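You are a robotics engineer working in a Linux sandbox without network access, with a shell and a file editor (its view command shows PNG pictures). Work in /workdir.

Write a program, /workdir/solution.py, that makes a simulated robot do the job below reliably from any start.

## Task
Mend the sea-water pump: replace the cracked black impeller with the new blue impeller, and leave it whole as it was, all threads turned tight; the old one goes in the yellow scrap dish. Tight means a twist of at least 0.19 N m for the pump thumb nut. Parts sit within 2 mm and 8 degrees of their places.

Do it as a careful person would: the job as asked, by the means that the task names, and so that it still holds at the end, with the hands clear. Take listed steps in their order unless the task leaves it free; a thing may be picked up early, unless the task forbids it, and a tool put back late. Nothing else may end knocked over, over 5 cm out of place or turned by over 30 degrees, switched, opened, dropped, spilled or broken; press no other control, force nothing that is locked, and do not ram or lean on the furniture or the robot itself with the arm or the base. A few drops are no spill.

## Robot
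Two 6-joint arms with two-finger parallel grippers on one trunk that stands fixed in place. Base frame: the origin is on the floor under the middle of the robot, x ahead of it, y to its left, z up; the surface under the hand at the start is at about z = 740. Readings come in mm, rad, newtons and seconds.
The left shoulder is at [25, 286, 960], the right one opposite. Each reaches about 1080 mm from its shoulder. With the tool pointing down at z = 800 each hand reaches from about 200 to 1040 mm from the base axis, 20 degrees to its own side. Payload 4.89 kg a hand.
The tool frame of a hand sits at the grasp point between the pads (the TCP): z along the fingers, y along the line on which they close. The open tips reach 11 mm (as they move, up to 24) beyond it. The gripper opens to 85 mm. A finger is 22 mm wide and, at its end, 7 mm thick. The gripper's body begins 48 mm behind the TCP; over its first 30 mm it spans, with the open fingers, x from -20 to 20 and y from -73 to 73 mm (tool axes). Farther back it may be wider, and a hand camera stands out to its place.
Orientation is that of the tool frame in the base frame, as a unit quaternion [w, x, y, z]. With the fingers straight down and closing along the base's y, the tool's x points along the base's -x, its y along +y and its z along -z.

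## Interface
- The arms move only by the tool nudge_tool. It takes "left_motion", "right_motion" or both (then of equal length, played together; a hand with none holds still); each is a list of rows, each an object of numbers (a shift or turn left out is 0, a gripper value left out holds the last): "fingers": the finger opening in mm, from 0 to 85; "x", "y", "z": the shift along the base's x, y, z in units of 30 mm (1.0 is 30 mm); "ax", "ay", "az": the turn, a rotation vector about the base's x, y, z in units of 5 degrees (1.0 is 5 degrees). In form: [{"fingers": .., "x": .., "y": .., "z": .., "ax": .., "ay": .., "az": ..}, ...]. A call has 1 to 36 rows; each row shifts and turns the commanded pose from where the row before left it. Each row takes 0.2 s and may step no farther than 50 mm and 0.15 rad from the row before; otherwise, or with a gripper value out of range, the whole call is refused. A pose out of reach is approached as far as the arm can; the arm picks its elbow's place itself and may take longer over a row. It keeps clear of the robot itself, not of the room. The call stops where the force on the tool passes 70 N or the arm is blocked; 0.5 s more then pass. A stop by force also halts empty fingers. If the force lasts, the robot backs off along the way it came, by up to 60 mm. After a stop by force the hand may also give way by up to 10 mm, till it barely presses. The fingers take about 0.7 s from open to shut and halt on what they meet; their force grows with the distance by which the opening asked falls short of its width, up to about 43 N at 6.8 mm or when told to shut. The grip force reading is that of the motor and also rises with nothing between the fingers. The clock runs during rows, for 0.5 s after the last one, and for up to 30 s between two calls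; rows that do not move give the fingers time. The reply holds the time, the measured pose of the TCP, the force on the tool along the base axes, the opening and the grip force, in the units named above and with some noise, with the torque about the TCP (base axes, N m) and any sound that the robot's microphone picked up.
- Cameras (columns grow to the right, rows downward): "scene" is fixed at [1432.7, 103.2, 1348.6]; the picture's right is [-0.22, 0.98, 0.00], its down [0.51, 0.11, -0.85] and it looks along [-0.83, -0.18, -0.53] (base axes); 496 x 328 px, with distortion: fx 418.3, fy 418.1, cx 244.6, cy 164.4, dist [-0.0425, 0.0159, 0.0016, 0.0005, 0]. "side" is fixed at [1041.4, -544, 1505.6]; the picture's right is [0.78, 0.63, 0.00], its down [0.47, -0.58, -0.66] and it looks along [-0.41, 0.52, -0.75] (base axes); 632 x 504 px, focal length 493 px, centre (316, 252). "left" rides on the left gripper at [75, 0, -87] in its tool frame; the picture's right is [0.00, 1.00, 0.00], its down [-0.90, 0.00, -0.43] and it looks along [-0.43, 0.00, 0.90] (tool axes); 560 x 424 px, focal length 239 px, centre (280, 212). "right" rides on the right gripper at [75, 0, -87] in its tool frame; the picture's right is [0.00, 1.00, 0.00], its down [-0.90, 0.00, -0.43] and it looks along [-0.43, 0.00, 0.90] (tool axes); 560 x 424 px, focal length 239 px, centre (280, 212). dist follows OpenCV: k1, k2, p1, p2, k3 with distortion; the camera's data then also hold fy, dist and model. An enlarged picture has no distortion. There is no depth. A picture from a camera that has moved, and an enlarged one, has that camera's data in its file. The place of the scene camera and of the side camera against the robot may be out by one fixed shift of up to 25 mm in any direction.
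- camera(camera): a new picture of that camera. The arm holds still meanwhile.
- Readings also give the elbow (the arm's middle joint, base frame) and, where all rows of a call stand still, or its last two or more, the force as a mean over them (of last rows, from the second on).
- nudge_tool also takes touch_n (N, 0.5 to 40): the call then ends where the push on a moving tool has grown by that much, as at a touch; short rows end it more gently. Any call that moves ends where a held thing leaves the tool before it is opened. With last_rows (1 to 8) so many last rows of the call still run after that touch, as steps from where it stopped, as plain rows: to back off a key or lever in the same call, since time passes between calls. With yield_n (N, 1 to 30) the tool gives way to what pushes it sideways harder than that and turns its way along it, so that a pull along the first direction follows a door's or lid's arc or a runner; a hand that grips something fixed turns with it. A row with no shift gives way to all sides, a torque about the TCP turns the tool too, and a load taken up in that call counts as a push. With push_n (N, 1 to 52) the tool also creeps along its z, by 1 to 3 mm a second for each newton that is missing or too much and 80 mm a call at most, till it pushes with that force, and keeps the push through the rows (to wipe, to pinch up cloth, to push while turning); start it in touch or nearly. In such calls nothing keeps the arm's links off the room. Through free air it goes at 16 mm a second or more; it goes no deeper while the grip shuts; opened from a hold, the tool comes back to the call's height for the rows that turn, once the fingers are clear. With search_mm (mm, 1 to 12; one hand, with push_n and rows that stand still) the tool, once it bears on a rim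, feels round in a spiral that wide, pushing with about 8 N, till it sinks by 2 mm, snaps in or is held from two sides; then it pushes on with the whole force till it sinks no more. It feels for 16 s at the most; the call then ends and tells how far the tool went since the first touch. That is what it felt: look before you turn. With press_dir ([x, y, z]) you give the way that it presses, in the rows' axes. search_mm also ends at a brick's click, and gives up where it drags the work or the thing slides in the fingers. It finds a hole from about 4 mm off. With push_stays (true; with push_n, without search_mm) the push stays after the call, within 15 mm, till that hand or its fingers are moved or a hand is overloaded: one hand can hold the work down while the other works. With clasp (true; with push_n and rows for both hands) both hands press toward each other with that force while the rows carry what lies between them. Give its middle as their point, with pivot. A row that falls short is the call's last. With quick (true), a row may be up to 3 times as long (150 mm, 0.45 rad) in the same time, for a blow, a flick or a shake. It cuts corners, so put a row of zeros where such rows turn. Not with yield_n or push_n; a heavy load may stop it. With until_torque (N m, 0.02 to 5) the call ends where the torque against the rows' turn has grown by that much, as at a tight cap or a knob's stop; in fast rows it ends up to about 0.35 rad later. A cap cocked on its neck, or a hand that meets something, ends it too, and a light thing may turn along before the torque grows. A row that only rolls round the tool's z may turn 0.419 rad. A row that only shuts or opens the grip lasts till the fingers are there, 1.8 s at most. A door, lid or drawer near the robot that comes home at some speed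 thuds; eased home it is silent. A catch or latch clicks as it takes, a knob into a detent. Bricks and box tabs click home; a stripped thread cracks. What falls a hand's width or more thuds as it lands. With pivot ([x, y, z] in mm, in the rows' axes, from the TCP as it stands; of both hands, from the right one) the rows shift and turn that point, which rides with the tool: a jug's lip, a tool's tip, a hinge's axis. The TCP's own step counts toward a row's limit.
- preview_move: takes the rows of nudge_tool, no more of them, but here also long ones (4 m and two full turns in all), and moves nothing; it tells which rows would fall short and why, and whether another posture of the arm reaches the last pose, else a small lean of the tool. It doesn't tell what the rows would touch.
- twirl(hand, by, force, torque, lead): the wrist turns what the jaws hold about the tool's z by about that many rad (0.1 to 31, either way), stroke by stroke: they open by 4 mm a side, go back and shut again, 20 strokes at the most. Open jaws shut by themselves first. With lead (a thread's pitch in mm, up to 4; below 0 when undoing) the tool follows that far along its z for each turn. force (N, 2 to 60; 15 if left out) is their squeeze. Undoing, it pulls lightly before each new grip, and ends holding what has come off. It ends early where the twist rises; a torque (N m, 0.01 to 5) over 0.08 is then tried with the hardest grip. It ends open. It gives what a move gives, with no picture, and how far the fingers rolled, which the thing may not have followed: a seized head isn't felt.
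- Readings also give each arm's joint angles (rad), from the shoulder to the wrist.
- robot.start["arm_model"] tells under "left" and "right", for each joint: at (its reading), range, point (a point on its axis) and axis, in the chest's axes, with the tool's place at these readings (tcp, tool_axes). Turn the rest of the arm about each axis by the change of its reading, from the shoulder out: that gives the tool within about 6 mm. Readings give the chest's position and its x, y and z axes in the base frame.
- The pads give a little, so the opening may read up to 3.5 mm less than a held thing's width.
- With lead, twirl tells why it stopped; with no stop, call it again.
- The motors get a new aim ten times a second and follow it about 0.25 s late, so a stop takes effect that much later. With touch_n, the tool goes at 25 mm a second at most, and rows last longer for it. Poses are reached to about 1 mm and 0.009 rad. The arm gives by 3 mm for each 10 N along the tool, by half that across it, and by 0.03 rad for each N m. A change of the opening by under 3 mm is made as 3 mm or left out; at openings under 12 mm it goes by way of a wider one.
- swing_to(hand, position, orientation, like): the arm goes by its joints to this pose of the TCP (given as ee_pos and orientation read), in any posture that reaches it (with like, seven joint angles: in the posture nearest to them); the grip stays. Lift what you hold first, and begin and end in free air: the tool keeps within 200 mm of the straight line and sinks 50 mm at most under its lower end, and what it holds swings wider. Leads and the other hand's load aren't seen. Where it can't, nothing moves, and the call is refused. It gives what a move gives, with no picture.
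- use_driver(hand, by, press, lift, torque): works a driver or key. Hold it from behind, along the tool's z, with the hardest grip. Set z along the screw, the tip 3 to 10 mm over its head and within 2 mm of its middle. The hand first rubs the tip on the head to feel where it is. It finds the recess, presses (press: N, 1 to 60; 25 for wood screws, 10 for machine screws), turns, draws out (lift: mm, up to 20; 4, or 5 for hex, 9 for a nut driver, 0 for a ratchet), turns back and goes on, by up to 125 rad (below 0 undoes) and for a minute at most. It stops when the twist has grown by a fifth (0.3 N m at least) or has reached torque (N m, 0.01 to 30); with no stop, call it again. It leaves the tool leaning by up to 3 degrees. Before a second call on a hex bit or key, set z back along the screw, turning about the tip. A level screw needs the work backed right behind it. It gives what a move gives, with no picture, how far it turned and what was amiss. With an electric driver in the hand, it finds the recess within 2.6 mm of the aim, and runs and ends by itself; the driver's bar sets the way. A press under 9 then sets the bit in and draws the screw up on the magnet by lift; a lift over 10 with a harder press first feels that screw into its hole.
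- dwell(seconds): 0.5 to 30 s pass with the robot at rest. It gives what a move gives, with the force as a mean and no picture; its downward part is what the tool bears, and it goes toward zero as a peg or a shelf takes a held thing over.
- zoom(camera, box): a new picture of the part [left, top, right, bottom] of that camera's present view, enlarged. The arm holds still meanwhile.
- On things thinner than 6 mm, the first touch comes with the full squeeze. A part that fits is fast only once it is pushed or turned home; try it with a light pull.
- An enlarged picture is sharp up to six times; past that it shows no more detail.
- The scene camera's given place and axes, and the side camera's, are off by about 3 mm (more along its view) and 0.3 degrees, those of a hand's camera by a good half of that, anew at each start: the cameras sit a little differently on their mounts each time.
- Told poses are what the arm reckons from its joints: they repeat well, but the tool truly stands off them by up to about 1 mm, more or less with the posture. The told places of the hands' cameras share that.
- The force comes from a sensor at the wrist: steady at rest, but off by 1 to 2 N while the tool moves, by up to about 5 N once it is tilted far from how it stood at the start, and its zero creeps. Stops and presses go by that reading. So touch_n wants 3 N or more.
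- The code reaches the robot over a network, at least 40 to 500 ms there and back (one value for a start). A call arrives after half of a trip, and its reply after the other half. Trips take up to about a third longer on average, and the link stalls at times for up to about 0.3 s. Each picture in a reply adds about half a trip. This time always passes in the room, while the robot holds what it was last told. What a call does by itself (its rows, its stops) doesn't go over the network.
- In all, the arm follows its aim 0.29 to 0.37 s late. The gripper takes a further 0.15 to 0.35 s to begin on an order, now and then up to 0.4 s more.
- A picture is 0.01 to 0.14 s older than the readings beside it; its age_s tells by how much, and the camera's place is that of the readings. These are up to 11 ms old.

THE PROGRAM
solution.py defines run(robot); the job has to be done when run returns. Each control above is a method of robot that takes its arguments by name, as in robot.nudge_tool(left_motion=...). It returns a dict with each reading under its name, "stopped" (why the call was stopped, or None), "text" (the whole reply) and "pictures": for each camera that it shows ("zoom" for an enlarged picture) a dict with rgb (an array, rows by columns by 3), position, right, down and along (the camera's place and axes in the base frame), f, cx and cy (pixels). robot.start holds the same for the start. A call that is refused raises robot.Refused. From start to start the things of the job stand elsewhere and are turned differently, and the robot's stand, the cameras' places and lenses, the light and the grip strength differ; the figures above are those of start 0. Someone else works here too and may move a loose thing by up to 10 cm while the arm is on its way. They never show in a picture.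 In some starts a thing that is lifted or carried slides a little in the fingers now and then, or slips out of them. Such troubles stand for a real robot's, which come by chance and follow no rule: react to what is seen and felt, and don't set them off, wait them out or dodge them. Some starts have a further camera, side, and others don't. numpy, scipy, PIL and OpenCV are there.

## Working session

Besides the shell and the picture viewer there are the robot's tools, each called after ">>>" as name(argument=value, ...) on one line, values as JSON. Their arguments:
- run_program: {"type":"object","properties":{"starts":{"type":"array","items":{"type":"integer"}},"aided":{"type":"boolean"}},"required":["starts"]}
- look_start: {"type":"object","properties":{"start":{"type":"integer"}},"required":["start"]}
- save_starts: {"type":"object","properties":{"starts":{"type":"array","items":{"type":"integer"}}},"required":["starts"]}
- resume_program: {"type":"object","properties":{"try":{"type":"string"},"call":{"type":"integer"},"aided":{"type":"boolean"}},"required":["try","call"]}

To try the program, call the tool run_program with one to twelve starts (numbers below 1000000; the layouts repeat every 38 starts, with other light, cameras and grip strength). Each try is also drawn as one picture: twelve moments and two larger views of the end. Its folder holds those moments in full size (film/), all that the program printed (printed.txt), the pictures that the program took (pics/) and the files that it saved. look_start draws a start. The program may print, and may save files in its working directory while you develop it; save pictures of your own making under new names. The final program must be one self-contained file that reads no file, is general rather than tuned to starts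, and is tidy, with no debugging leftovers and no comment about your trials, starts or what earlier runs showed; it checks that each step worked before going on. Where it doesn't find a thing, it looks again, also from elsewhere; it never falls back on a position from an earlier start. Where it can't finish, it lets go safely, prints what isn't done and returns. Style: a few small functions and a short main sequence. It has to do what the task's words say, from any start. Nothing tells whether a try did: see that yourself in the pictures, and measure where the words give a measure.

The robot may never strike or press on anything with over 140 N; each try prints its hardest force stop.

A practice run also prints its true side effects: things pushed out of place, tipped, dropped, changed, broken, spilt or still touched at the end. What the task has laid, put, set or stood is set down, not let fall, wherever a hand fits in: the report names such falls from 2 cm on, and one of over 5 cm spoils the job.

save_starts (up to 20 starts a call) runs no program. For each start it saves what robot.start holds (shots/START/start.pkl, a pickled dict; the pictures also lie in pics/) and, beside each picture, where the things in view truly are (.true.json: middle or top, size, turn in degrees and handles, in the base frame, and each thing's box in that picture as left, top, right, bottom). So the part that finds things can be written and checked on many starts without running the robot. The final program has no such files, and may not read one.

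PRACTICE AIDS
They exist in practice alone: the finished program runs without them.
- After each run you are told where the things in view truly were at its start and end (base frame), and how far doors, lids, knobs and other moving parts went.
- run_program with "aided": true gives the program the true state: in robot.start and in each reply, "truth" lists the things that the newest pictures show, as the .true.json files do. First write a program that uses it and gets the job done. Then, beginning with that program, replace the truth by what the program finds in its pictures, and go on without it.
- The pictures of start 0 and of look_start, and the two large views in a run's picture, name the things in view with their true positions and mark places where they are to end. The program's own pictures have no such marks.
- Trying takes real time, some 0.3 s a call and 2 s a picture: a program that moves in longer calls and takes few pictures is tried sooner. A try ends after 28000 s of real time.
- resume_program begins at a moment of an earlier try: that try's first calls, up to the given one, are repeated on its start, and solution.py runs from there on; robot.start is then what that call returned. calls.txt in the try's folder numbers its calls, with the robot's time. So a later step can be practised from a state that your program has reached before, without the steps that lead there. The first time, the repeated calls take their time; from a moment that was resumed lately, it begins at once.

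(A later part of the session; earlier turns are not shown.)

```bash
cd /workdir && cat src/3_arm.py src/9_dev.py
```

```text
# ---------------------------------------------------------------- the arm

FLIP = pitched(180)                     # from the tool's frame to the hand's, whose z points up
WRIST_RANGE = 160                       # either way
WRIST_OFFSET = 133                      # of the hand from the plane of its arm, inwards
FINEST = np.array([1.15] * 3 + [0.52] * 3)      # the smallest shifts and turns that the arm makes


def roll(angle, step=23.5):
    """Rows that turn the hand about its axis; above 0 is the way that undoes a nut."""
    count = int(np.ceil(abs(angle) / step))
    return [{"az": float(angle / count / 5)} for _ in range(count)]


def gap(start, end):
    """The shift and the rotation vector from one pose to another, in the base's axes."""
    turn = Rotation.from_matrix(end[:3, :3] @ start[:3, :3].T)
    return np.r_[end[:3, 3] - start[:3, 3], turn.as_rotvec(degrees=True)]


def shifted(at, step):
    """The pose after a shift and a turn on the spot, in the base's axes."""
    out = moved(step) @ at
    out[:3, 3] = at[:3, 3] + step[:3]
    return out


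def finger_tips(hand, opening):
    """Points along the middles of the two finger tips."""
    return place(hand, [[x, side * (opening / 2 + 4), -23] for x in range(-11, 12, 2) for side in (-1, 1)])


class Arm:
    """One arm, used with the fingers pointing down."""
    KEYS = ("x", "y", "z", "ax", "ay", "az")
    UNITS = np.array([30, 30, 30, 5, 5, 5])

    def __init__(self, robot, side):
        self.robot, self.side = robot, side
        self.reply = dict(robot.start)
        self.base = np.array(robot.start["arm_model"][side]["point"][0][:2])
        self.aim = self.hand            # the commanded pose
        self.dropped = False            # whether what it held has slipped out
        self.mount = np.eye(4)          # the correction to the camera's told pose
        self.whole = View(robot.start["pictures"][side], self.mount)
        self.camera = np.linalg.inv(self.hand) @ self.whole.told

    def read(self, name):
        return self.reply[f"{self.side}_{name}"]

    @property
    def hand(self):
        tool = pose(*self.read("ee_pos"))
        tool[:3, :3] = Rotation.from_quat(np.roll(self.read("orientation"), -1)).as_matrix()
        return tool @ FLIP

    def distance(self, points):
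        return np.linalg.norm(np.asarray(points)[..., :2] - self.base, axis=-1)

    def heading(self, at):
        """The hand's yaw at this place with the wrist in the middle of its range."""
        x, y = at[:2, 3] - self.base
        return np.degrees(np.arctan2(y, x) + np.sign(self.base[1]) * np.arcsin(WRIST_OFFSET / np.hypot(x, y)))

    def wrist(self, at):
        return wrap(yaw_of(at) - self.heading(at))

    def play(self, rows, **options):
        """Run the rows; tells whether a touch or a twist that the options ask for stopped them."""
        self.reply.update(self.robot.nudge_tool(**{f"{self.side}_motion": rows}, **options))
        stop = self.reply["stopped"] or ""
        for row in rows:
            self.aim = shifted(self.aim, self.UNITS * [row.get(key, 0) for key in self.KEYS])
        if stop or "out of reach" in self.reply["text"]:
            self.aim = self.hand
        if "left the tool" in stop:
            self.dropped = True
            raise Trouble("a part slipped out of the fingers")
        if stop and not options:
            raise Trouble("the hand met something on its way")
        return bool(stop)

    def move(self, target, step=45, fingers=None, **options):
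        """Go straight to the target, in rows of about this step; a large turn is made first, on the spot."""
        turn = self.heading(target) + self.wrist(target) - self.heading(self.aim) - self.wrist(self.aim)
        rows = roll(turn if abs(turn) > 45 else 0)
        way = gap(self.aim @ pose(yaw=turn if rows else 0), target)
        count = min(int(max(np.linalg.norm(way[:3]) / step, np.linalg.norm(way[3:]) / 8)) + 1, 36 - len(rows))
        rows += [dict(zip(self.KEYS, (way / self.UNITS / count).tolist()))] * count
        if fingers is not None:
            rows[0] = {**rows[0], "fingers": fingers}
        return self.play(rows, **options)

    def trim(self, target):
        """Take note of what the hand is off a target that it went to, so that later moves make up for it."""
        self.aim = shifted(target, np.round(gap(target, self.hand) / FINEST / 1.1) * FINEST)

    def shove(self, target):
        """Go slowly to a target at this height against a drag, making up for what the arm gives; then ease off."""
        for _ in range(3):
            self.move(pose(*(target - self.hand)[:2, 3]) @ self.aim, 3)
        self.move(pose(*(self.hand - self.aim)[:2, 3]) @ self.aim, 3)

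    def rise(self, z, step=45, **options):
        """Go straight up to this height, if the hand is lower."""
        return self.aim[2, 3] < z - 2 and self.move(upright(self.aim, z), step, **options)

    def grip(self, opening):
        self.play([{"fingers": opening}])
        self.dropped = False

    def holds(self, part):
        """Whether the fingers press on something as wide as the part, which gives if it is soft."""
        width = part.fingers[2]
        least = part.fingers[1] - 3 if part.soft else width - 2.5
        return least < self.read("width") < width + 2.5 and self.read("grasp_force") > 0.4

    def look(self, at=None, radius=0.0):
        """A picture of the hand's camera, enlarged to the circle of this radius round a point if one is given."""
        if at is None:
            self.reply.update(self.robot.camera(camera=self.side))
            return View(self.reply["pictures"][self.side], self.mount)
        pixels = self.whole.project(arc(radius, 0)[:, 0] + at, self.hand @ self.camera)
        size = np.array(self.whole.rgb.shape[1::-1])
        half = size / 2 * np.clip((np.ptp(pixels, axis=0) / size).max(), 1 / 6, 0.95)
        middle = np.clip((pixels.max(0) + pixels.min(0)) / 2, half, size - half)
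        self.reply.update(self.robot.zoom(camera=self.side, box=np.r_[middle - half, middle + half].round(1).tolist()))
        return View(self.reply["pictures"]["zoom"], self.mount)



# ================= development logging (not part of the final program)
import time as _t, functools as _f, traceback as _tb, builtins as _b, pickle as _pk
np.set_printoptions(precision=2,suppress=True,linewidth=200)
_log=open('log.txt','w'); _S=dict(d=0,n=0,t=0,truth={})
def _L(*a): _log.write(f"{_S['n']:4d} {_S['t']:6.1f} "+' '*_S['d']+' '.join(map(str,a))+'\n'); _log.flush()
def _d(x):
    if isinstance(x,np.ndarray) and x.shape==(4,4): return f"<{x[0,3]:.1f} {x[1,3]:.1f} {x[2,3]:.1f} y{yaw_of(x):.1f}"+(f" t{tilt_of(x):.1f}>" if tilt_of(x)>.05 else ">")
    if isinstance(x,Item): return x.part.name+(str(_S['job'].nuts.index(x)) if x.part is NUT else '')
    if isinstance(x,Part): return x.name
    if isinstance(x,(float,np.floating)): return f"{x:.2f}"
    if isinstance(x,(tuple,list)): return '('+' '.join(map(_d,x))+')'
    if isinstance(x,(View,Job,Arm)): return ''
    if callable(x): return x.__name__
    return str(x)
def _wrapm(cls,name):
    fn=getattr(cls,name)
    @_f.wraps(fn)
    def g(self,*a,**k):
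        _S['job']=self; (name in _QUIET[:-3]) or _L('>',name,*map(_d,a)); _S['d']+=1
        try: r=fn(self,*a,**k)
        finally: _S['d']-=1
        ex=''
        if name in('find_pump','calibrate','put_pump_back','pull_within_reach'): ex='pump '+_d(self.pump)
        if name=='calibrate': ex+=f" mount {gap(np.eye(4),self.arm.mount)}"
        if name in('check_hold','pick_up') and self.load: ex='held '+_d(self.load.held)
        if name not in _QUIET or ex: _L('<',name,_d(r),ex)
        if name in('attempt','pick_up'):
            try: _pk.dump(_state(self),open(f"state_{_S['n']}.pkl",'wb'))
            except Exception as e: _L('nostate',e)
        return r
    setattr(cls,name,g)
_QUIET=('find_pump','free_hand','release','lift_clear','attempt','go_round_nut','lay_aside')
def _items(j): return j.nuts+[j.cover,j.chamber,j.old,j.new]
def _state(j):
    return dict(side=j.arm.side,mount=j.arm.mount,aim=j.arm.aim,pump=j.pump,home=j.home,dish=j.dish,load=_items(j).index(j.load) if j.load else None,
        items=[(i.on_pump,i.at,i.spot,i.held) for i in _items(j)])
def _restore(j,path):
    s=_pk.load(open(path,'rb')); j.arms.sort(key=lambda a:a.side!=s['side']); j.arm=j.arms[0]
    j.arm.mount,j.arm.aim,j.pump,j.home,j.dish=s['mount'],s['aim'],s['pump'],s['home'],s['dish']
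    for i,v in zip(_items(j),s['items']): i.on_pump,i.at,i.spot,i.held=v
    j.load=None if s['load'] is None else _items(j)[s['load']]
for _n,_v in list(vars(Job).items()):
    if callable(_v) and not isinstance(_v,staticmethod) and not _n.startswith('_') and _n not in ('travel','over_nut','sightings','see','see_nuts','seated','free_mat','best_hold','levels'): _wrapm(Job,_n)
_match=match
def match(view,part,levels,centre,radius,*a,**k):
    t=_t.process_time(); r=_match(view,part,levels,centre,radius,*a,**k); _L('match',part.name,'r',round(radius),_d(r),f'{_t.process_time()-t:.1f}s'); return r
_ml=match_loose
def match_loose(view,part,*a):
    global match
    t=_t.process_time(); m,match=match,_match
    try: r=_ml(view,part,*a)
    finally: match=m
    _L('loose',part.name,_d(a[0]),a[1],_d(r),f'{_t.process_time()-t:.1f}s'); return r
_fit=fit
def fit(view,part,guess,spread):
    r=_fit(view,part,guess,spread)
    return r
class _Robot:
    def __init__(s,r): s._r=r; s.start=r.start; s.Refused=r.Refused; s.tr(r.start)
    def tr(s,r):
        for t in r.get('truth',[]) or []:
            if 'centre' not in t or 'yaw' not in t or 'tilt' not in t: continue
            old=_S['truth'].setdefault(t['name'],[]); key=(*map(int,t['centre']),int(t['yaw']),int(t['tilt']))
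            if not any(np.abs(np.subtract(key[:3],o[:3])).max()<1.5 and abs(wrap(key[3]-o[3]))<3 and abs(key[4]-o[4])<2 for o in old[-(6 if 'nut' in t['name'] else 1):]):
                old.append(key); _L('   TRUE',t['name'],key)
    def __getattr__(s,name):
        fn=getattr(s._r,name)
        def g(**k):
            r=fn(**k); _S['n']+=1; _S['t']=r.get('time_s',_S['t'])
            if name not in('camera','zoom'):
                h='left' if 'left_motion' in k or k.get('hand')=='left' else 'right'; rows=k.get(h+'_motion',[])
                fs=[x['fingers'] for x in rows if 'fingers' in x]; opt={a:b for a,b in k.items() if 'motion' not in a}
                q=r[h+'_orientation']; R=Rotation.from_quat(np.roll(q,-1)).as_matrix()@FLIP[:3,:3]
                extra=[l[:70] for l in r['text'].split('\n') if l and not l.startswith(('left_','right_','chest','time_s','left joints','right joints','truth','stopped'))]
                _L('.',h[0],len(rows),fs or '',opt or '',np.array(r[h+'_ee_pos']).round(1).tolist(),f"y{np.degrees(np.arctan2(R[1,0],R[0,0])):.1f} F{r[h+'_ft_force']} T{r[h+'_ft_torque'][2]} w{r[h+'_width']} g{r[h+'_grasp_force']}",'STOP '+r['stopped'].split('): ')[-1][:40] if r['stopped'] else 'e'+str((np.array(r[h+'_ee_pos'])-_S['aim'][:3,3]).round(1).tolist()).replace(' ','')+f" s{_S['step']:.0f}" if name=='nudge_tool' else '',extra or '')
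            s.tr(r); return r
        return g
_run=run
def print(*a): _L(*a); _b.print(*a)
def run(robot):
    try: _run(_Robot(robot))
    except Exception: _L(_tb.format_exc()); _b.print(_tb.format_exc()[-400:])
def _job(robot,run,call):
    """a Job as it was after that call of that run"""
    now=robot.start; n=int(run.split('start')[1].split('_')[0])
    robot.start=_pk.load(open(f'/workdir/shots/{n}/start.pkl','rb'))
    j=Job(robot); robot.start=now
    for a in j.arms: a.reply.update(now); a.aim=a.hand
    _restore(j,f'/workdir/runs/{run}/state_{call}.pkl'); _S['job']=j; _S['n']=call
    return j
_play=Arm.play
def _play2(self,rows,**o):
    aim=self.aim
    for row in rows: aim=shifted(aim,self.UNITS*[row.get(k,0) for k in self.KEYS])
    _S['aim']=aim; _S['step']=max(np.linalg.norm([30*r.get(k,0) for k in 'xyz']) for r in rows)
    return _play(self,rows,**o)
Arm.play=_play2
```

```bash
cd /workdir && cat src/4_job.py
```

```text
# ---------------------------------------------------------------- the job

TABLE, MAT, PLATE_TOP, DISH_FLOOR = 740.0, 749.0, 761.0, 753.0
CLEAR = 890.0           # the hand's height at which what it holds clears the pump
REACH = 896.0           # from the arm's base, at that height
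NUT_TURNS = 6.2         # from the start of the thread to the seat, at 1 mm a turn
TWIST = 0.3             # N m; the nuts are turned this tight
SEEN = 0.4              # the share of an outline that has to show
LOOKOUTS = ((-130, 30, 1030), (-290, 0, 1030), (-130, 70, 920), (-130, 0, 920), (-40, 90, 920),
            (-260, 70, 920), (-260, 0, 920), (-20, 0, 960), (-130, 30, 1130))    # x and y are from the pump


@dataclass(eq=False)
class Item:
    """One loose part of the pump."""
    part: Part
    seat: np.ndarray            # its place, in the pump's frame
    entry: float                # how far over that it first meets the studs or the shaft
    aside: tuple                # where, from the pump, it is best laid down
    on_pump: bool = True
    at: np.ndarray = None       # where it last lay
    spot: np.ndarray = None     # where there is room for it
    held: np.ndarray = None     # its pose in the hand
    bumps: list = field(default_factory=list)       # where the fingers met something beside it

    def hand_for(self, goal, lift=0.0):
        """The upright pose of the hand that holds the item this far over the goal."""
        hand = pose(yaw=yaw_of(goal) - yaw_of(self.held))
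        return pose(*goal[:3, 3] + [0, 0, lift] - place(hand, self.held[:3, 3])) @ hand


class Job:
    """The steps of the repair, and what is known of the things."""

    def __init__(self, robot):
        self.arms = [Arm(robot, "right"), Arm(robot, "left")]
        self.pump = None        # its pose: on the mat, under its axis
        self.home = None        # where it stood, if it had to be pulled closer
        self.dish = None
        self.load = None        # the item that is being carried
        self.nuts = [Item(NUT, pose(yaw=angle) @ pose(STUD_CIRCLE, 0, 77, -angle), 11, (-30, 125)) for angle in STUDS]
        self.cover = Item(COVER, pose(z=72), 16, (-160, 130))
        self.chamber = Item(CHAMBER, pose(z=46), 42, (-170, 20))
        self.old = Item(OLD_IMPELLER, pose(z=46), 22, (-130, 90))
        self.new = Item(NEW_IMPELLER, pose(z=46), 22, (-130, 90), on_pump=False)
        self.items = self.nuts + [self.cover, self.chamber, self.old, self.new]

    # ------------------------------------------------------------ getting about

    def travel(self, target, fingers=85, step=45):
        """Go to the target, crossing at a height that clears the pump; empty fingers open on the way."""
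        arm, fingers = self.arm, None if self.load else fingers
        if apart(arm.aim, target) > 3:
            arm.rise(CLEAR, step)
            if target[2, 3] < CLEAR:
                arm.move(upright(target, CLEAR), step, fingers)
        arm.move(target, step, fingers)

    @staticmethod
    def stand_aside(arm):
        arm.rise(1100)
        arm.move(pose(420, arm.base[1] * 1.15, 1100))

    # ------------------------------------------------------------ finding things

    def levels(self, part, near):
        """The heights at which the part may stand near this pose."""
        if part is PLATE:
            return [MAT]
        x, y, _ = place(np.linalg.inv(self.pump), near[:3, 3])
        off_plate, off_mat = max(abs(x) - 95, abs(y) - 70), max(abs(x) - 420, abs(y - 25) - 165)
        return [z for z, off in ((MAT, max(off_mat, -off_plate)), (PLATE_TOP, off_plate), (TABLE, -off_mat)) if off < 10]

    def sightings(self, part, last):
        """Look round from one place after another, and give each pose where the part may be, once."""
        x, y = (750, -40) if self.pump is None else self.pump[:2, 3]
        known = [item.at for item in self.items if item.part is part and not item.on_pump and item.at is not None]
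        for dx, dy, z in LOOKOUTS:
            self.travel(pose(x + dx, y + dy, z))
            view = self.arm.look()
            regions = [] if last is None else [(last[:2, 3], 110)]
            for centre, radius in regions + [(view.camera[:2, 3] + [0.2 * (z - MAT), 0], z - MAT - 20)]:
                for at, share in ranked(view, part, candidates(view, part, MAT, centre, radius, 8), LEVEL):
                    fresh = at[1, 3] > y - 135 and all(apart(at, other) > 12 for other in known)    # short of the leaflet
                    if fresh and share > (0.52 if part is PLATE else 0.22):
                        known.append(at)
                        yield at

    def see(self, part, near, levels, radius, spread):
        """The part's pose in an enlarged picture from where the hand is, or None."""
        view = self.arm.look(place(near, [0, 0, part.face]), part.radius + min(radius, 10))
        if spread is ASKEW:
            at, share = match_loose(view, part, levels, near[:2, 3], radius)
        else:
            at, share = match(view, part, levels, near[:2, 3], radius, spread)
        return at if share > SEEN else None

    def find(self, part, last):
        """The pose of a part that is not on the pump: where it last was, or wherever it is now."""
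        for guess in chain([] if last is None else [last], self.sightings(part, last)):
            for _ in range(3):
                self.travel(pose(*guess[:2, 3] + [20, 0], CLEAR), step=30 if self.load else 45)
                at = self.see(part, guess, self.levels(part, guess), 20, LEVEL if part.hold is None else ASKEW)
                if at is None:
                    break
                if apart(at, guess) < 4:
                    return turned_like(at, 0 if last is None else yaw_of(last), part.period)
                guess = at
        raise Trouble(f"the {part.name} is not to be found")

    def find_pump(self):
        self.pump = self.find(PLATE, self.pump)

    def lift_off_seat(self, item):
        """How far over its seat the item is, if it is on its studs or shaft; else None."""
        if item.on_pump:
            self.find_pump()
            seat = self.pump @ item.seat
            at = self.see(item.part, seat, [seat[2, 3], seat[2, 3] + 6], 6, UPRIGHT)
            if at is not None and apart(at, seat) < 3 and at[2, 3] > seat[2, 3] - 2:
                return at[2, 3] - seat[2, 3]
        return None

    def seated(self, item):
        lift = self.lift_off_seat(item)
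        return lift is not None and lift < 2

    def free_mat(self):
        """A map of where the mat round the pump is free, and its points, 3 mm apart."""
        self.travel(pose(*self.pump[:2, 3] + [-170, 30], 1030))
        top, points = self.arm.look().top_view(self.pump[:2, 3], MAT, 360, 3)
        away = np.linalg.norm(points - self.pump[:3, 3], axis=-1)
        mat = np.nanmedian(top[(away > 120) & (away < 140)], axis=0)
        free = (np.abs(blue_share(top) - blue_share(mat)) < 0.05) & (top.sum(-1) > 0.4 * mat.sum())
        free = cv2.medianBlur(free.astype(np.uint8), 3)
        for nut in self.nuts:       # these are as grey as the mat
            if nut.at is not None and not nut.on_pump:
                free[np.linalg.norm(points - nut.at[:3, 3], axis=-1) < NUT.radius] = 0
        return free, points

    def free_spot(self, item):
        """A spot on the mat for the item, away from the leaflet, that leaves room for the larger ones to come."""
        free, points = self.free_mat()
        offset = (points - self.pump[:3, 3])[..., :2]
        barred = (self.arm.distance(points) > REACH - 20) | (np.linalg.norm(offset, axis=-1) < 120)
        larger = [other for other in (self.chamber, self.cover)
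                  if other.spot is None and other.part.radius > item.part.radius]
        for each in larger + [item]:
            room = 3 * cv2.distanceTransform(free, cv2.DIST_L2, 5) - each.part.radius
            bother = np.linalg.norm(offset - each.aside, axis=-1) + 10 * np.maximum(16 - room, 0)
            bother += 10 * np.maximum(-20 - offset[..., 1], 0) + 1e6 * (barred | (room < 5))
            best = np.unravel_index(bother.argmin(), room.shape)
            free[np.linalg.norm(points - points[best], axis=-1) < each.part.radius + 8] = 0
        if bother[best] > 1e6:
            raise Trouble(f"there is no room to lay down the {item.part.name}")
        return pose(*points[best], yaw_of(self.pump))

    # ------------------------------------------------------------ setting up

    def choose_arm(self):
        """Find the pump, take the nearer arm, and put the other out of the way."""
        self.stand_aside(self.arms[1])
        self.pump = next(self.sightings(PLATE, None), None)
        if self.pump is None:
            raise Trouble("the pump is not to be found")
        self.pump = turned_like(self.pump, 0, 180)
        self.arms.sort(key=lambda arm: arm.distance(self.pump[:3, 3]))
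        if self.arms[0] is not self.arm:
            self.stand_aside(self.arm)

    def see_nuts(self):
        """A picture of the closed pump, and the pixels of the middles of its nuts' tops."""
        view = self.arm.look(place(self.pump, [0, 0, 92]), 62)
        for pump in (self.pump, self.pump @ pose(yaw=180)):
            seats = [pump @ nut.seat for nut in self.nuts]
            found = [match(view, NUT, [seat[2, 3]], seat[:2, 3], 12, UPRIGHT) for seat in seats]
            if min(share for _, share in found) > SEEN:
                self.pump = pump
                return view, view.project(np.array([place(at, [0, 0, NUT.face]) for at, _ in found]))
        raise Trouble("the thumb nuts are not to be seen")

    def calibrate(self):
        """Work out how the camera sits on the hand, from pictures of the nuts with the wrist turned three ways."""
        self.find_pump()
        sights = []
        for yaw in (100, -100, 0):
            self.travel(pose(*self.pump[:2, 3], CLEAR, yaw))
            sights.append(self.see_nuts())
        tops = np.array([place(nut.seat, [0, 0, NUT.face]) for nut in self.nuts])

        def misses(values):
            nuts = place(self.pump @ pose(*values[6:8], 0, values[8]), tops)
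            pixels = [view.project(nuts, view.told @ moved(values[:6])) - seen for view, seen in sights]
            return np.r_[np.ravel(pixels) / 0.4, values[:6] / [2, 2, 2, 0.2, 0.2, 0.2]]

        best = least_squares(misses, np.zeros(9))
        if np.abs(best.fun).max() > 8:
            raise Trouble("the pictures of the pump do not agree")
        self.arm.mount = moved(best.x[:6])

    def excess(self):
        """How much closer along x the pump has to be for the hand to reach all its nuts."""
        self.find_pump()
        beyond = max(self.arm.distance((self.pump @ nut.seat)[:3, 3]) for nut in self.nuts) - REACH
        return beyond * self.arm.distance(self.pump[:3, 3]) / (self.pump[0, 3] - self.arm.base[0])

    def pull_within_reach(self):
        """Slide the pump a little closer if it is too far, holding it across its nearest nut and its knob."""
        arm, excess = self.arm, self.excess()
        if excess < 4:
            return
        self.home = self.pump if self.home is None else self.home
        angle = min(STUDS, key=lambda stud: np.cos(np.radians(stud + yaw_of(self.pump))))
        hold = turned_like(self.pump @ pose(yaw=angle) @ pose(20.4, 0, 100, 90), 0, 180)
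        self.travel(upright(hold, CLEAR), 70)
        if arm.move(hold, 5, touch_n=8):
            raise Trouble("the fingers do not go round the pump")
        arm.grip(50)
        arm.shove(pose(-excess) @ hold)
        arm.grip(70)
        self.pump = pose(-excess) @ self.pump
        if self.excess() > 6:
            raise Trouble("the pump does not come closer")

    # ------------------------------------------------------------ handling parts

    def best_hold(self, item, at):
        """Of the holds that are alike on the item, the one that leaves the fingers the most room."""
        part, arm = item.part, self.arm
        others = [(other.part, other.at) for other in self.items if other is not item and not other.on_pump]
        things = [place(where, kind.outline[:, 0]) for kind, where in others + [(PLATE, self.pump), (DISH, self.dish)]
                  if where is not None]
        in_the_way = np.vstack(things + item.bumps)[:, :2]

        def merit(hold):
            room = cdist(finger_tips(hold, part.fingers[0])[:, :2], in_the_way).min()
            return min(room, 12) - abs(arm.wrist(hold)) / 100

        turns = np.arange(0, 360, part.turn)
        return max((turned_like(at @ pose(yaw=turn) @ part.hold, arm.heading(at), 180) for turn in turns), key=merit)

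    def fallen_hold(self, at):
        """The hold on a nut that has fallen over from which leaning the hand turns its top upwards."""
        head = pose(*place(at, NUT_HEAD), self.arm.heading(at))
        if tilt_of(at) > 165:
            return head @ pitched(-18) @ pose(3, 0, 21.5)
        wrist = wrap(np.degrees(np.arctan2(-at[1, 2], -at[0, 2])) - yaw_of(head))
        return head @ pose(z=19, yaw=np.clip(wrist, -168, 168))

    def grasp(self, item, at):
        """Close the fingers on the item where it lies."""
        part, arm = item.part, self.arm
        hold = self.fallen_hold(at) if part is NUT and tilt_of(at) > 25 else self.best_hold(item, at)
        self.travel(hold @ pose(z=30), part.fingers[0])
        arm.trim(hold @ pose(z=30))
        if not item.on_pump and tilt_of(at) < 0.1:
            now = self.see(part, at, [at[2, 3]], 4, LEVEL)
            if now is None or apart(now, at) > 2:
                raise Trouble(f"the {part.name} has moved")
        if arm.move(hold, 5, touch_n=6):
            item.bumps.append(finger_tips(hold, part.fingers[0]))
            raise Trouble(f"the fingers do not go round the {part.name}")
        arm.grip(part.fingers[1])
        at = turned_like(at, yaw_of(hold) - yaw_of(part.hold), part.turn)
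        item.held = np.linalg.inv(arm.hand) @ at
        item.held[1, 3] = (np.linalg.inv(hold) @ at)[1, 3]      # the fingers centre it

    def pick_up(self, item):
        """Find the item, on the pump or off it, take it and lift it clear."""
        part, lift = item.part, self.lift_off_seat(item)
        if lift is None:
            item.on_pump = False
            item.at = self.find(part, item.at)
            self.grasp(item, item.at)
        elif part is NUT:
            self.unscrew(item, lift)
        else:
            self.grasp(item, pose(z=lift) @ self.pump @ item.seat)
        if not self.arm.holds(part):
            raise Trouble(f"the {part.name} is not in the fingers")
        self.load = item
        self.lift_clear()
        if tilt_of(item.held) > 20:
            raise Trouble(f"the {part.name} has fallen over")

    def lift_clear(self):
        """Lift the load: gently, as long as it may be on the studs or the shaft."""
        arm, item = self.arm, self.load
        if item.on_pump and arm.rise(min(arm.aim[2, 3] + item.entry + 3, CLEAR), 5, touch_n=30):
            self.load = None
            raise Trouble(f"the {item.part.name} sticks")
        arm.rise(CLEAR, 25)
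        item.on_pump = False

    def lower(self, goal, depth, force):
        """Lower the load onto the goal, or by depth below it, till it bears; gives how far over the goal it is."""
        self.arm.move(self.load.hand_for(goal, -depth), 2, touch_n=force)
        return self.arm.hand[2, 3] - self.load.hand_for(goal)[2, 3]

    def feel_in(self, goal):
        """Let the load feel its way onto its studs; gives how far over the goal it ends."""
        self.arm.play([{}], push_n=8, search_mm=3)
        self.arm.aim = self.arm.hand
        return self.arm.hand[2, 3] - self.load.hand_for(goal)[2, 3]

    def release(self):
        """Open the fingers and take them away upwards."""
        self.arm.grip(self.load.part.fingers[0])
        self.load = None
        self.arm.rise(CLEAR, 20)

    def set_down(self, goal):
        """Stand the load on a level."""
        arm, item = self.arm, self.load
        goal = turned_like(goal, yaw_of(self.best_hold(item, goal) @ item.held), item.part.turn)
        self.travel(item.hand_for(goal, 35), step=30)
        if arm.move(item.hand_for(goal, 10), 5, touch_n=5):
            item.spot = None
            raise Trouble(f"something is in the way of the {item.part.name}")
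        self.lower(goal, 0 if item.part.soft else 10, 4)
        item.at = goal
        self.release()

    def stand_up(self):
        """Stand a fallen nut on a corner of the plate by leaning the hand; one on its head gets a new grip half way."""
        arm, item = self.arm, self.load
        item.at = self.pump @ pose(-70, 42, PLATE_TOP - MAT)
        corner = pose(*item.at[:3, 3], arm.heading(item.at) + 130)
        self.travel(pose(z=80) @ corner, step=30)
        for half_way in (True, False) if tilt_of(item.held) > 125 else (False,):
            hand = corner @ pitched(min(tilt_of(item.held), 65)) @ pose(*-place(item.held, NUT_HEAD))
            arm.move(pose(z=28) @ hand)
            arm.move(pose(z=5) @ hand, 2, touch_n=4)
            if half_way:
                on_rim = corner @ pose(yaw=180) @ ON_RIM
                arm.grip(30)
                arm.move(pose(z=3) @ arm.aim)
                arm.move(self.fallen_hold(on_rim))
                arm.grip(NUT.fingers[1])
                item.held = np.linalg.inv(arm.hand) @ on_rim
        self.release()

    def lay_aside(self):
        item = self.load
        if tilt_of(item.held) > 20:
            return self.stand_up()
        if item.spot is None:
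            item.spot = self.free_spot(item)
        return self.set_down(item.spot)

    def free_hand(self):
        """Begin afresh: lay down what the hand holds, or note where it lost it, and lift the hand clear."""
        arm, item = self.arm, self.load
        if item and arm.dropped:
            item.at = upright(arm.hand @ item.held, MAT)
            item.on_pump = apart(item.at, self.pump) < 80
            self.release()
        elif item:
            self.lift_clear()
            self.lay_aside()
        elif arm.aim[2, 3] < CLEAR - 2:
            arm.grip(min(arm.read("width") + 8, 85))
            arm.rise(CLEAR, 20)

    def check_hold(self):
        """Measure how the load sits in the fingers."""
        item, hand = self.load, self.arm.hand
        part, guess = item.part, hand @ item.held
        if part.soft:
            squash = (self.arm.read("width") - 0.4) / part.fingers[2]
            part = replace(part, outline=part.outline * [squash, 1, 1], period=180)
        at = self.see(part, guess, [guess[2, 3]], 4, GRIPPED)
        if at is None or apart(at, guess) > 3 or abs(at[2, 3] - guess[2, 3]) > 1.8 or tilt_of(at) > 3:
            raise Trouble(f"the {part.name} has slid in the fingers")
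        if part.soft:       # the size at which it shows tells little of its distance
            ray = place(guess, [0, 0, part.face]) - (hand @ self.arm.camera)[:3, 3]
            at[:3, 3] -= ray * (at - guess)[2, 3] / ray[2]
        item.held = np.linalg.inv(hand) @ turned_like(at, yaw_of(guess), part.period)

    def install(self):
        """Put the load on its studs or shaft."""
        arm, item, part = self.arm, self.load, self.load.part
        self.find_pump()
        seat = turned_like(self.pump @ item.seat, arm.heading(self.pump) + yaw_of(item.held), part.turn)
        self.travel(item.hand_for(seat, item.entry + 12), step=20)
        self.check_hold()
        for lift in (item.entry + 7, item.entry + 3):
            arm.move(item.hand_for(seat, lift))
            arm.trim(item.hand_for(seat, lift))
        item.on_pump = True
        goal = pose(z=NUT_TURNS - 1) @ seat if part is NUT else seat
        left = self.lower(goal, 0 if part.soft else 3, 4)
        if left > 2.5 and part.soft:
            left = self.lower(goal, 0, 15) - item.entry / 3     # it sinks the rest of the way when it is let go
        elif left > 2.5:
            left = self.feel_in(goal)
        if left > 2.5:
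            raise Trouble(f"the {part.name} does not go on")
        if part is NUT:
            self.screw_on(seat)
        else:
            self.release()

    # ------------------------------------------------------------ the nuts

    def over_nut(self, seat, wrist):
        """The hand's pose on a nut at which the turning fingers clear the knob."""
        at = pose(*seat[:2, 3], seat[2, 3] + 33)
        return at @ pose(yaw=self.arm.heading(at) + wrist)

    def go_round_nut(self, hold):
        self.travel(pose(z=20) @ hold, 31)
        self.arm.trim(pose(z=20) @ hold)
        if self.arm.move(hold, 4, touch_n=6):
            raise Trouble("the fingers do not go round the thumb nut")

    def unscrew(self, nut, lift):
        """Turn the nut off, pulling lightly, and end with it in the fingers."""
        arm, seat = self.arm, self.pump @ nut.seat
        hold = self.over_nut(seat, -WRIST_RANGE)
        self.go_round_nut(hold)
        for stroke in range(11):
            unloaded = arm.read("ft_force")[2]
            arm.play([{"fingers": 17}, {"z": 0.08}] + roll(2 * WRIST_RANGE))
            if not arm.holds(NUT):
                break
            if stroke >= NUT_TURNS - lift - 1.5 and arm.read("ft_force")[2] > unloaded - 2.5:
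                nut.held = np.linalg.inv(arm.hand) @ pose(*arm.hand[:2, 3], seat[2, 3] + NUT_TURNS + 1, yaw_of(arm.hand))
                if not arm.rise(hold[2, 3] + 8, 1.5, touch_n=5):
                    return
                arm.move(pose(z=2.4) @ self.over_nut(seat, WRIST_RANGE), 3)
            arm.play([{"fingers": 31}, {"z": -0.08}] + roll(-2 * WRIST_RANGE))
        raise Trouble("the thumb nut does not come off")

    def screw_on(self, seat):
        """Run the nut that is held on its stud down to its seat, with a light grip."""
        arm = self.arm
        turned = arm.wrist(arm.aim) + WRIST_RANGE
        arm.play([{"z": -0.03}] + roll(-turned) + [{"fingers": 31}])
        self.load = None
        while turned < 360 * (NUT_TURNS + 1):
            arm.move(self.over_nut(seat, WRIST_RANGE))
            resists = arm.play([{"fingers": 22}] + roll(-2 * WRIST_RANGE), until_torque=0.13)
            arm.grip(31)
            turned += max(WRIST_RANGE - arm.wrist(arm.aim), 90)
            if resists and turned > 360 * (NUT_TURNS - 0.8):
                break
        arm.rise(CLEAR, 20)

    # ------------------------------------------------------------ the steps

    def take_off(self, item):
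        item.spot = self.free_spot(item)
        self.pick_up(item)
        self.lay_aside()
        item.at = self.find(item.part, item.at)

    def in_dish(self, item):
        self.dish = self.find(DISH, self.dish)
        if item.on_pump:
            return False
        floor = pose(z=DISH_FLOOR - MAT) @ self.dish
        view = self.arm.look(floor[:3, 3], DISH.radius)
        return match(view, item.part, [floor[2, 3]], floor[:2, 3], 32)[1] > SEEN

    def scrap(self, item):
        if not self.in_dish(item):
            self.pick_up(item)
            self.dish = self.find(DISH, self.dish)
            self.set_down(pose(z=DISH_FLOOR - MAT) @ self.dish)
            if not self.in_dish(item):
                raise Trouble(f"the {item.part.name} is not in the dish")

    def put_on(self, item):
        if not self.seated(item):
            self.pick_up(item)
            self.install()
            if not self.seated(item):
                raise Trouble(f"the {item.part.name} is not on its seat")

    def tighten(self, nut):
        """Turn a nut with the hardest grip till its twist has twice reached what is wanted."""
        arm = self.arm
        self.find_pump()
        seat = self.pump @ nut.seat
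        across = yaw_of(self.pump) + np.degrees(np.arctan2(nut.seat[1, 3], nut.seat[0, 3]))
        hold = turned_like(pose(*seat[:2, 3], seat[2, 3] + 29, across), arm.heading(seat), 180) @ pose(yaw=35)
        self.go_round_nut(hold)
        reached = 0
        for _ in range(10):
            arm.grip(0)
            reached += arm.holds(NUT) and arm.play(roll(-70, 3.5), until_torque=TWIST)
            arm.grip(31)
            if reached == 2:
                break
            arm.move(hold)
        if not self.seated(nut) or reached < 2:
            raise Trouble("the thumb nut is not tight")

    def put_pump_back(self):
        """Push the pump back if it was pulled closer, with the open fingers against the edge of its plate."""
        if self.home is None:
            return
        self.find_pump()
        if self.home[0, 3] - self.pump[0, 3] > 5:
            start, end = self.pump @ pose(-114, 0, 15), self.home @ pose(-106, 0, 15)
            self.travel(pose(z=30) @ start)
            if self.arm.move(start, 5, touch_n=6):
                raise Trouble("the fingers do not go behind the pump")
            self.arm.shove(end)
            self.pump = self.home
            self.find_pump()
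        if apart(self.pump, self.home) > 10:
            raise Trouble("the pump is not back in its place")

    def withdraw(self):
        self.travel(pose(*self.arm.aim[:2, 3] - [200, 0], 1030))

    def attempt(self, step, *items):
        """Do a step, beginning it afresh where it goes wrong; tells whether it got done."""
        for _ in range(10):
            try:
                self.free_hand()
                step(*items)
                return True
            except (Trouble, self.arm.robot.Refused) as trouble:
                print(f"Trouble: {trouble}.")
        return False


def run(robot):
    job = Job(robot)
    casing = job.nuts + [job.cover, job.chamber]
    steps = [("find the pump", job.choose_arm),
             ("measure the pump", job.calibrate),
             ("bring the pump within reach", job.pull_within_reach),
             *((f"take off the {item.part.name}", job.take_off, item) for item in casing),
             ("scrap the old impeller", job.scrap, job.old),
             *((f"put on the {item.part.name}", job.put_on, item) for item in [job.new] + casing[::-1]),
             *(("tighten the thumb nut", job.tighten, nut) for nut in job.nuts),
             ("put the pump back", job.put_pump_back),
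             ("see that the old impeller is in the dish", job.scrap, job.old)]
    while steps and job.attempt(*steps[0][1:]):
        del steps[0]
    job.attempt(job.withdraw)
    print("Not done: " + ", ".join(step[0] for step in steps) + "." if steps else "The pump is mended.")
```

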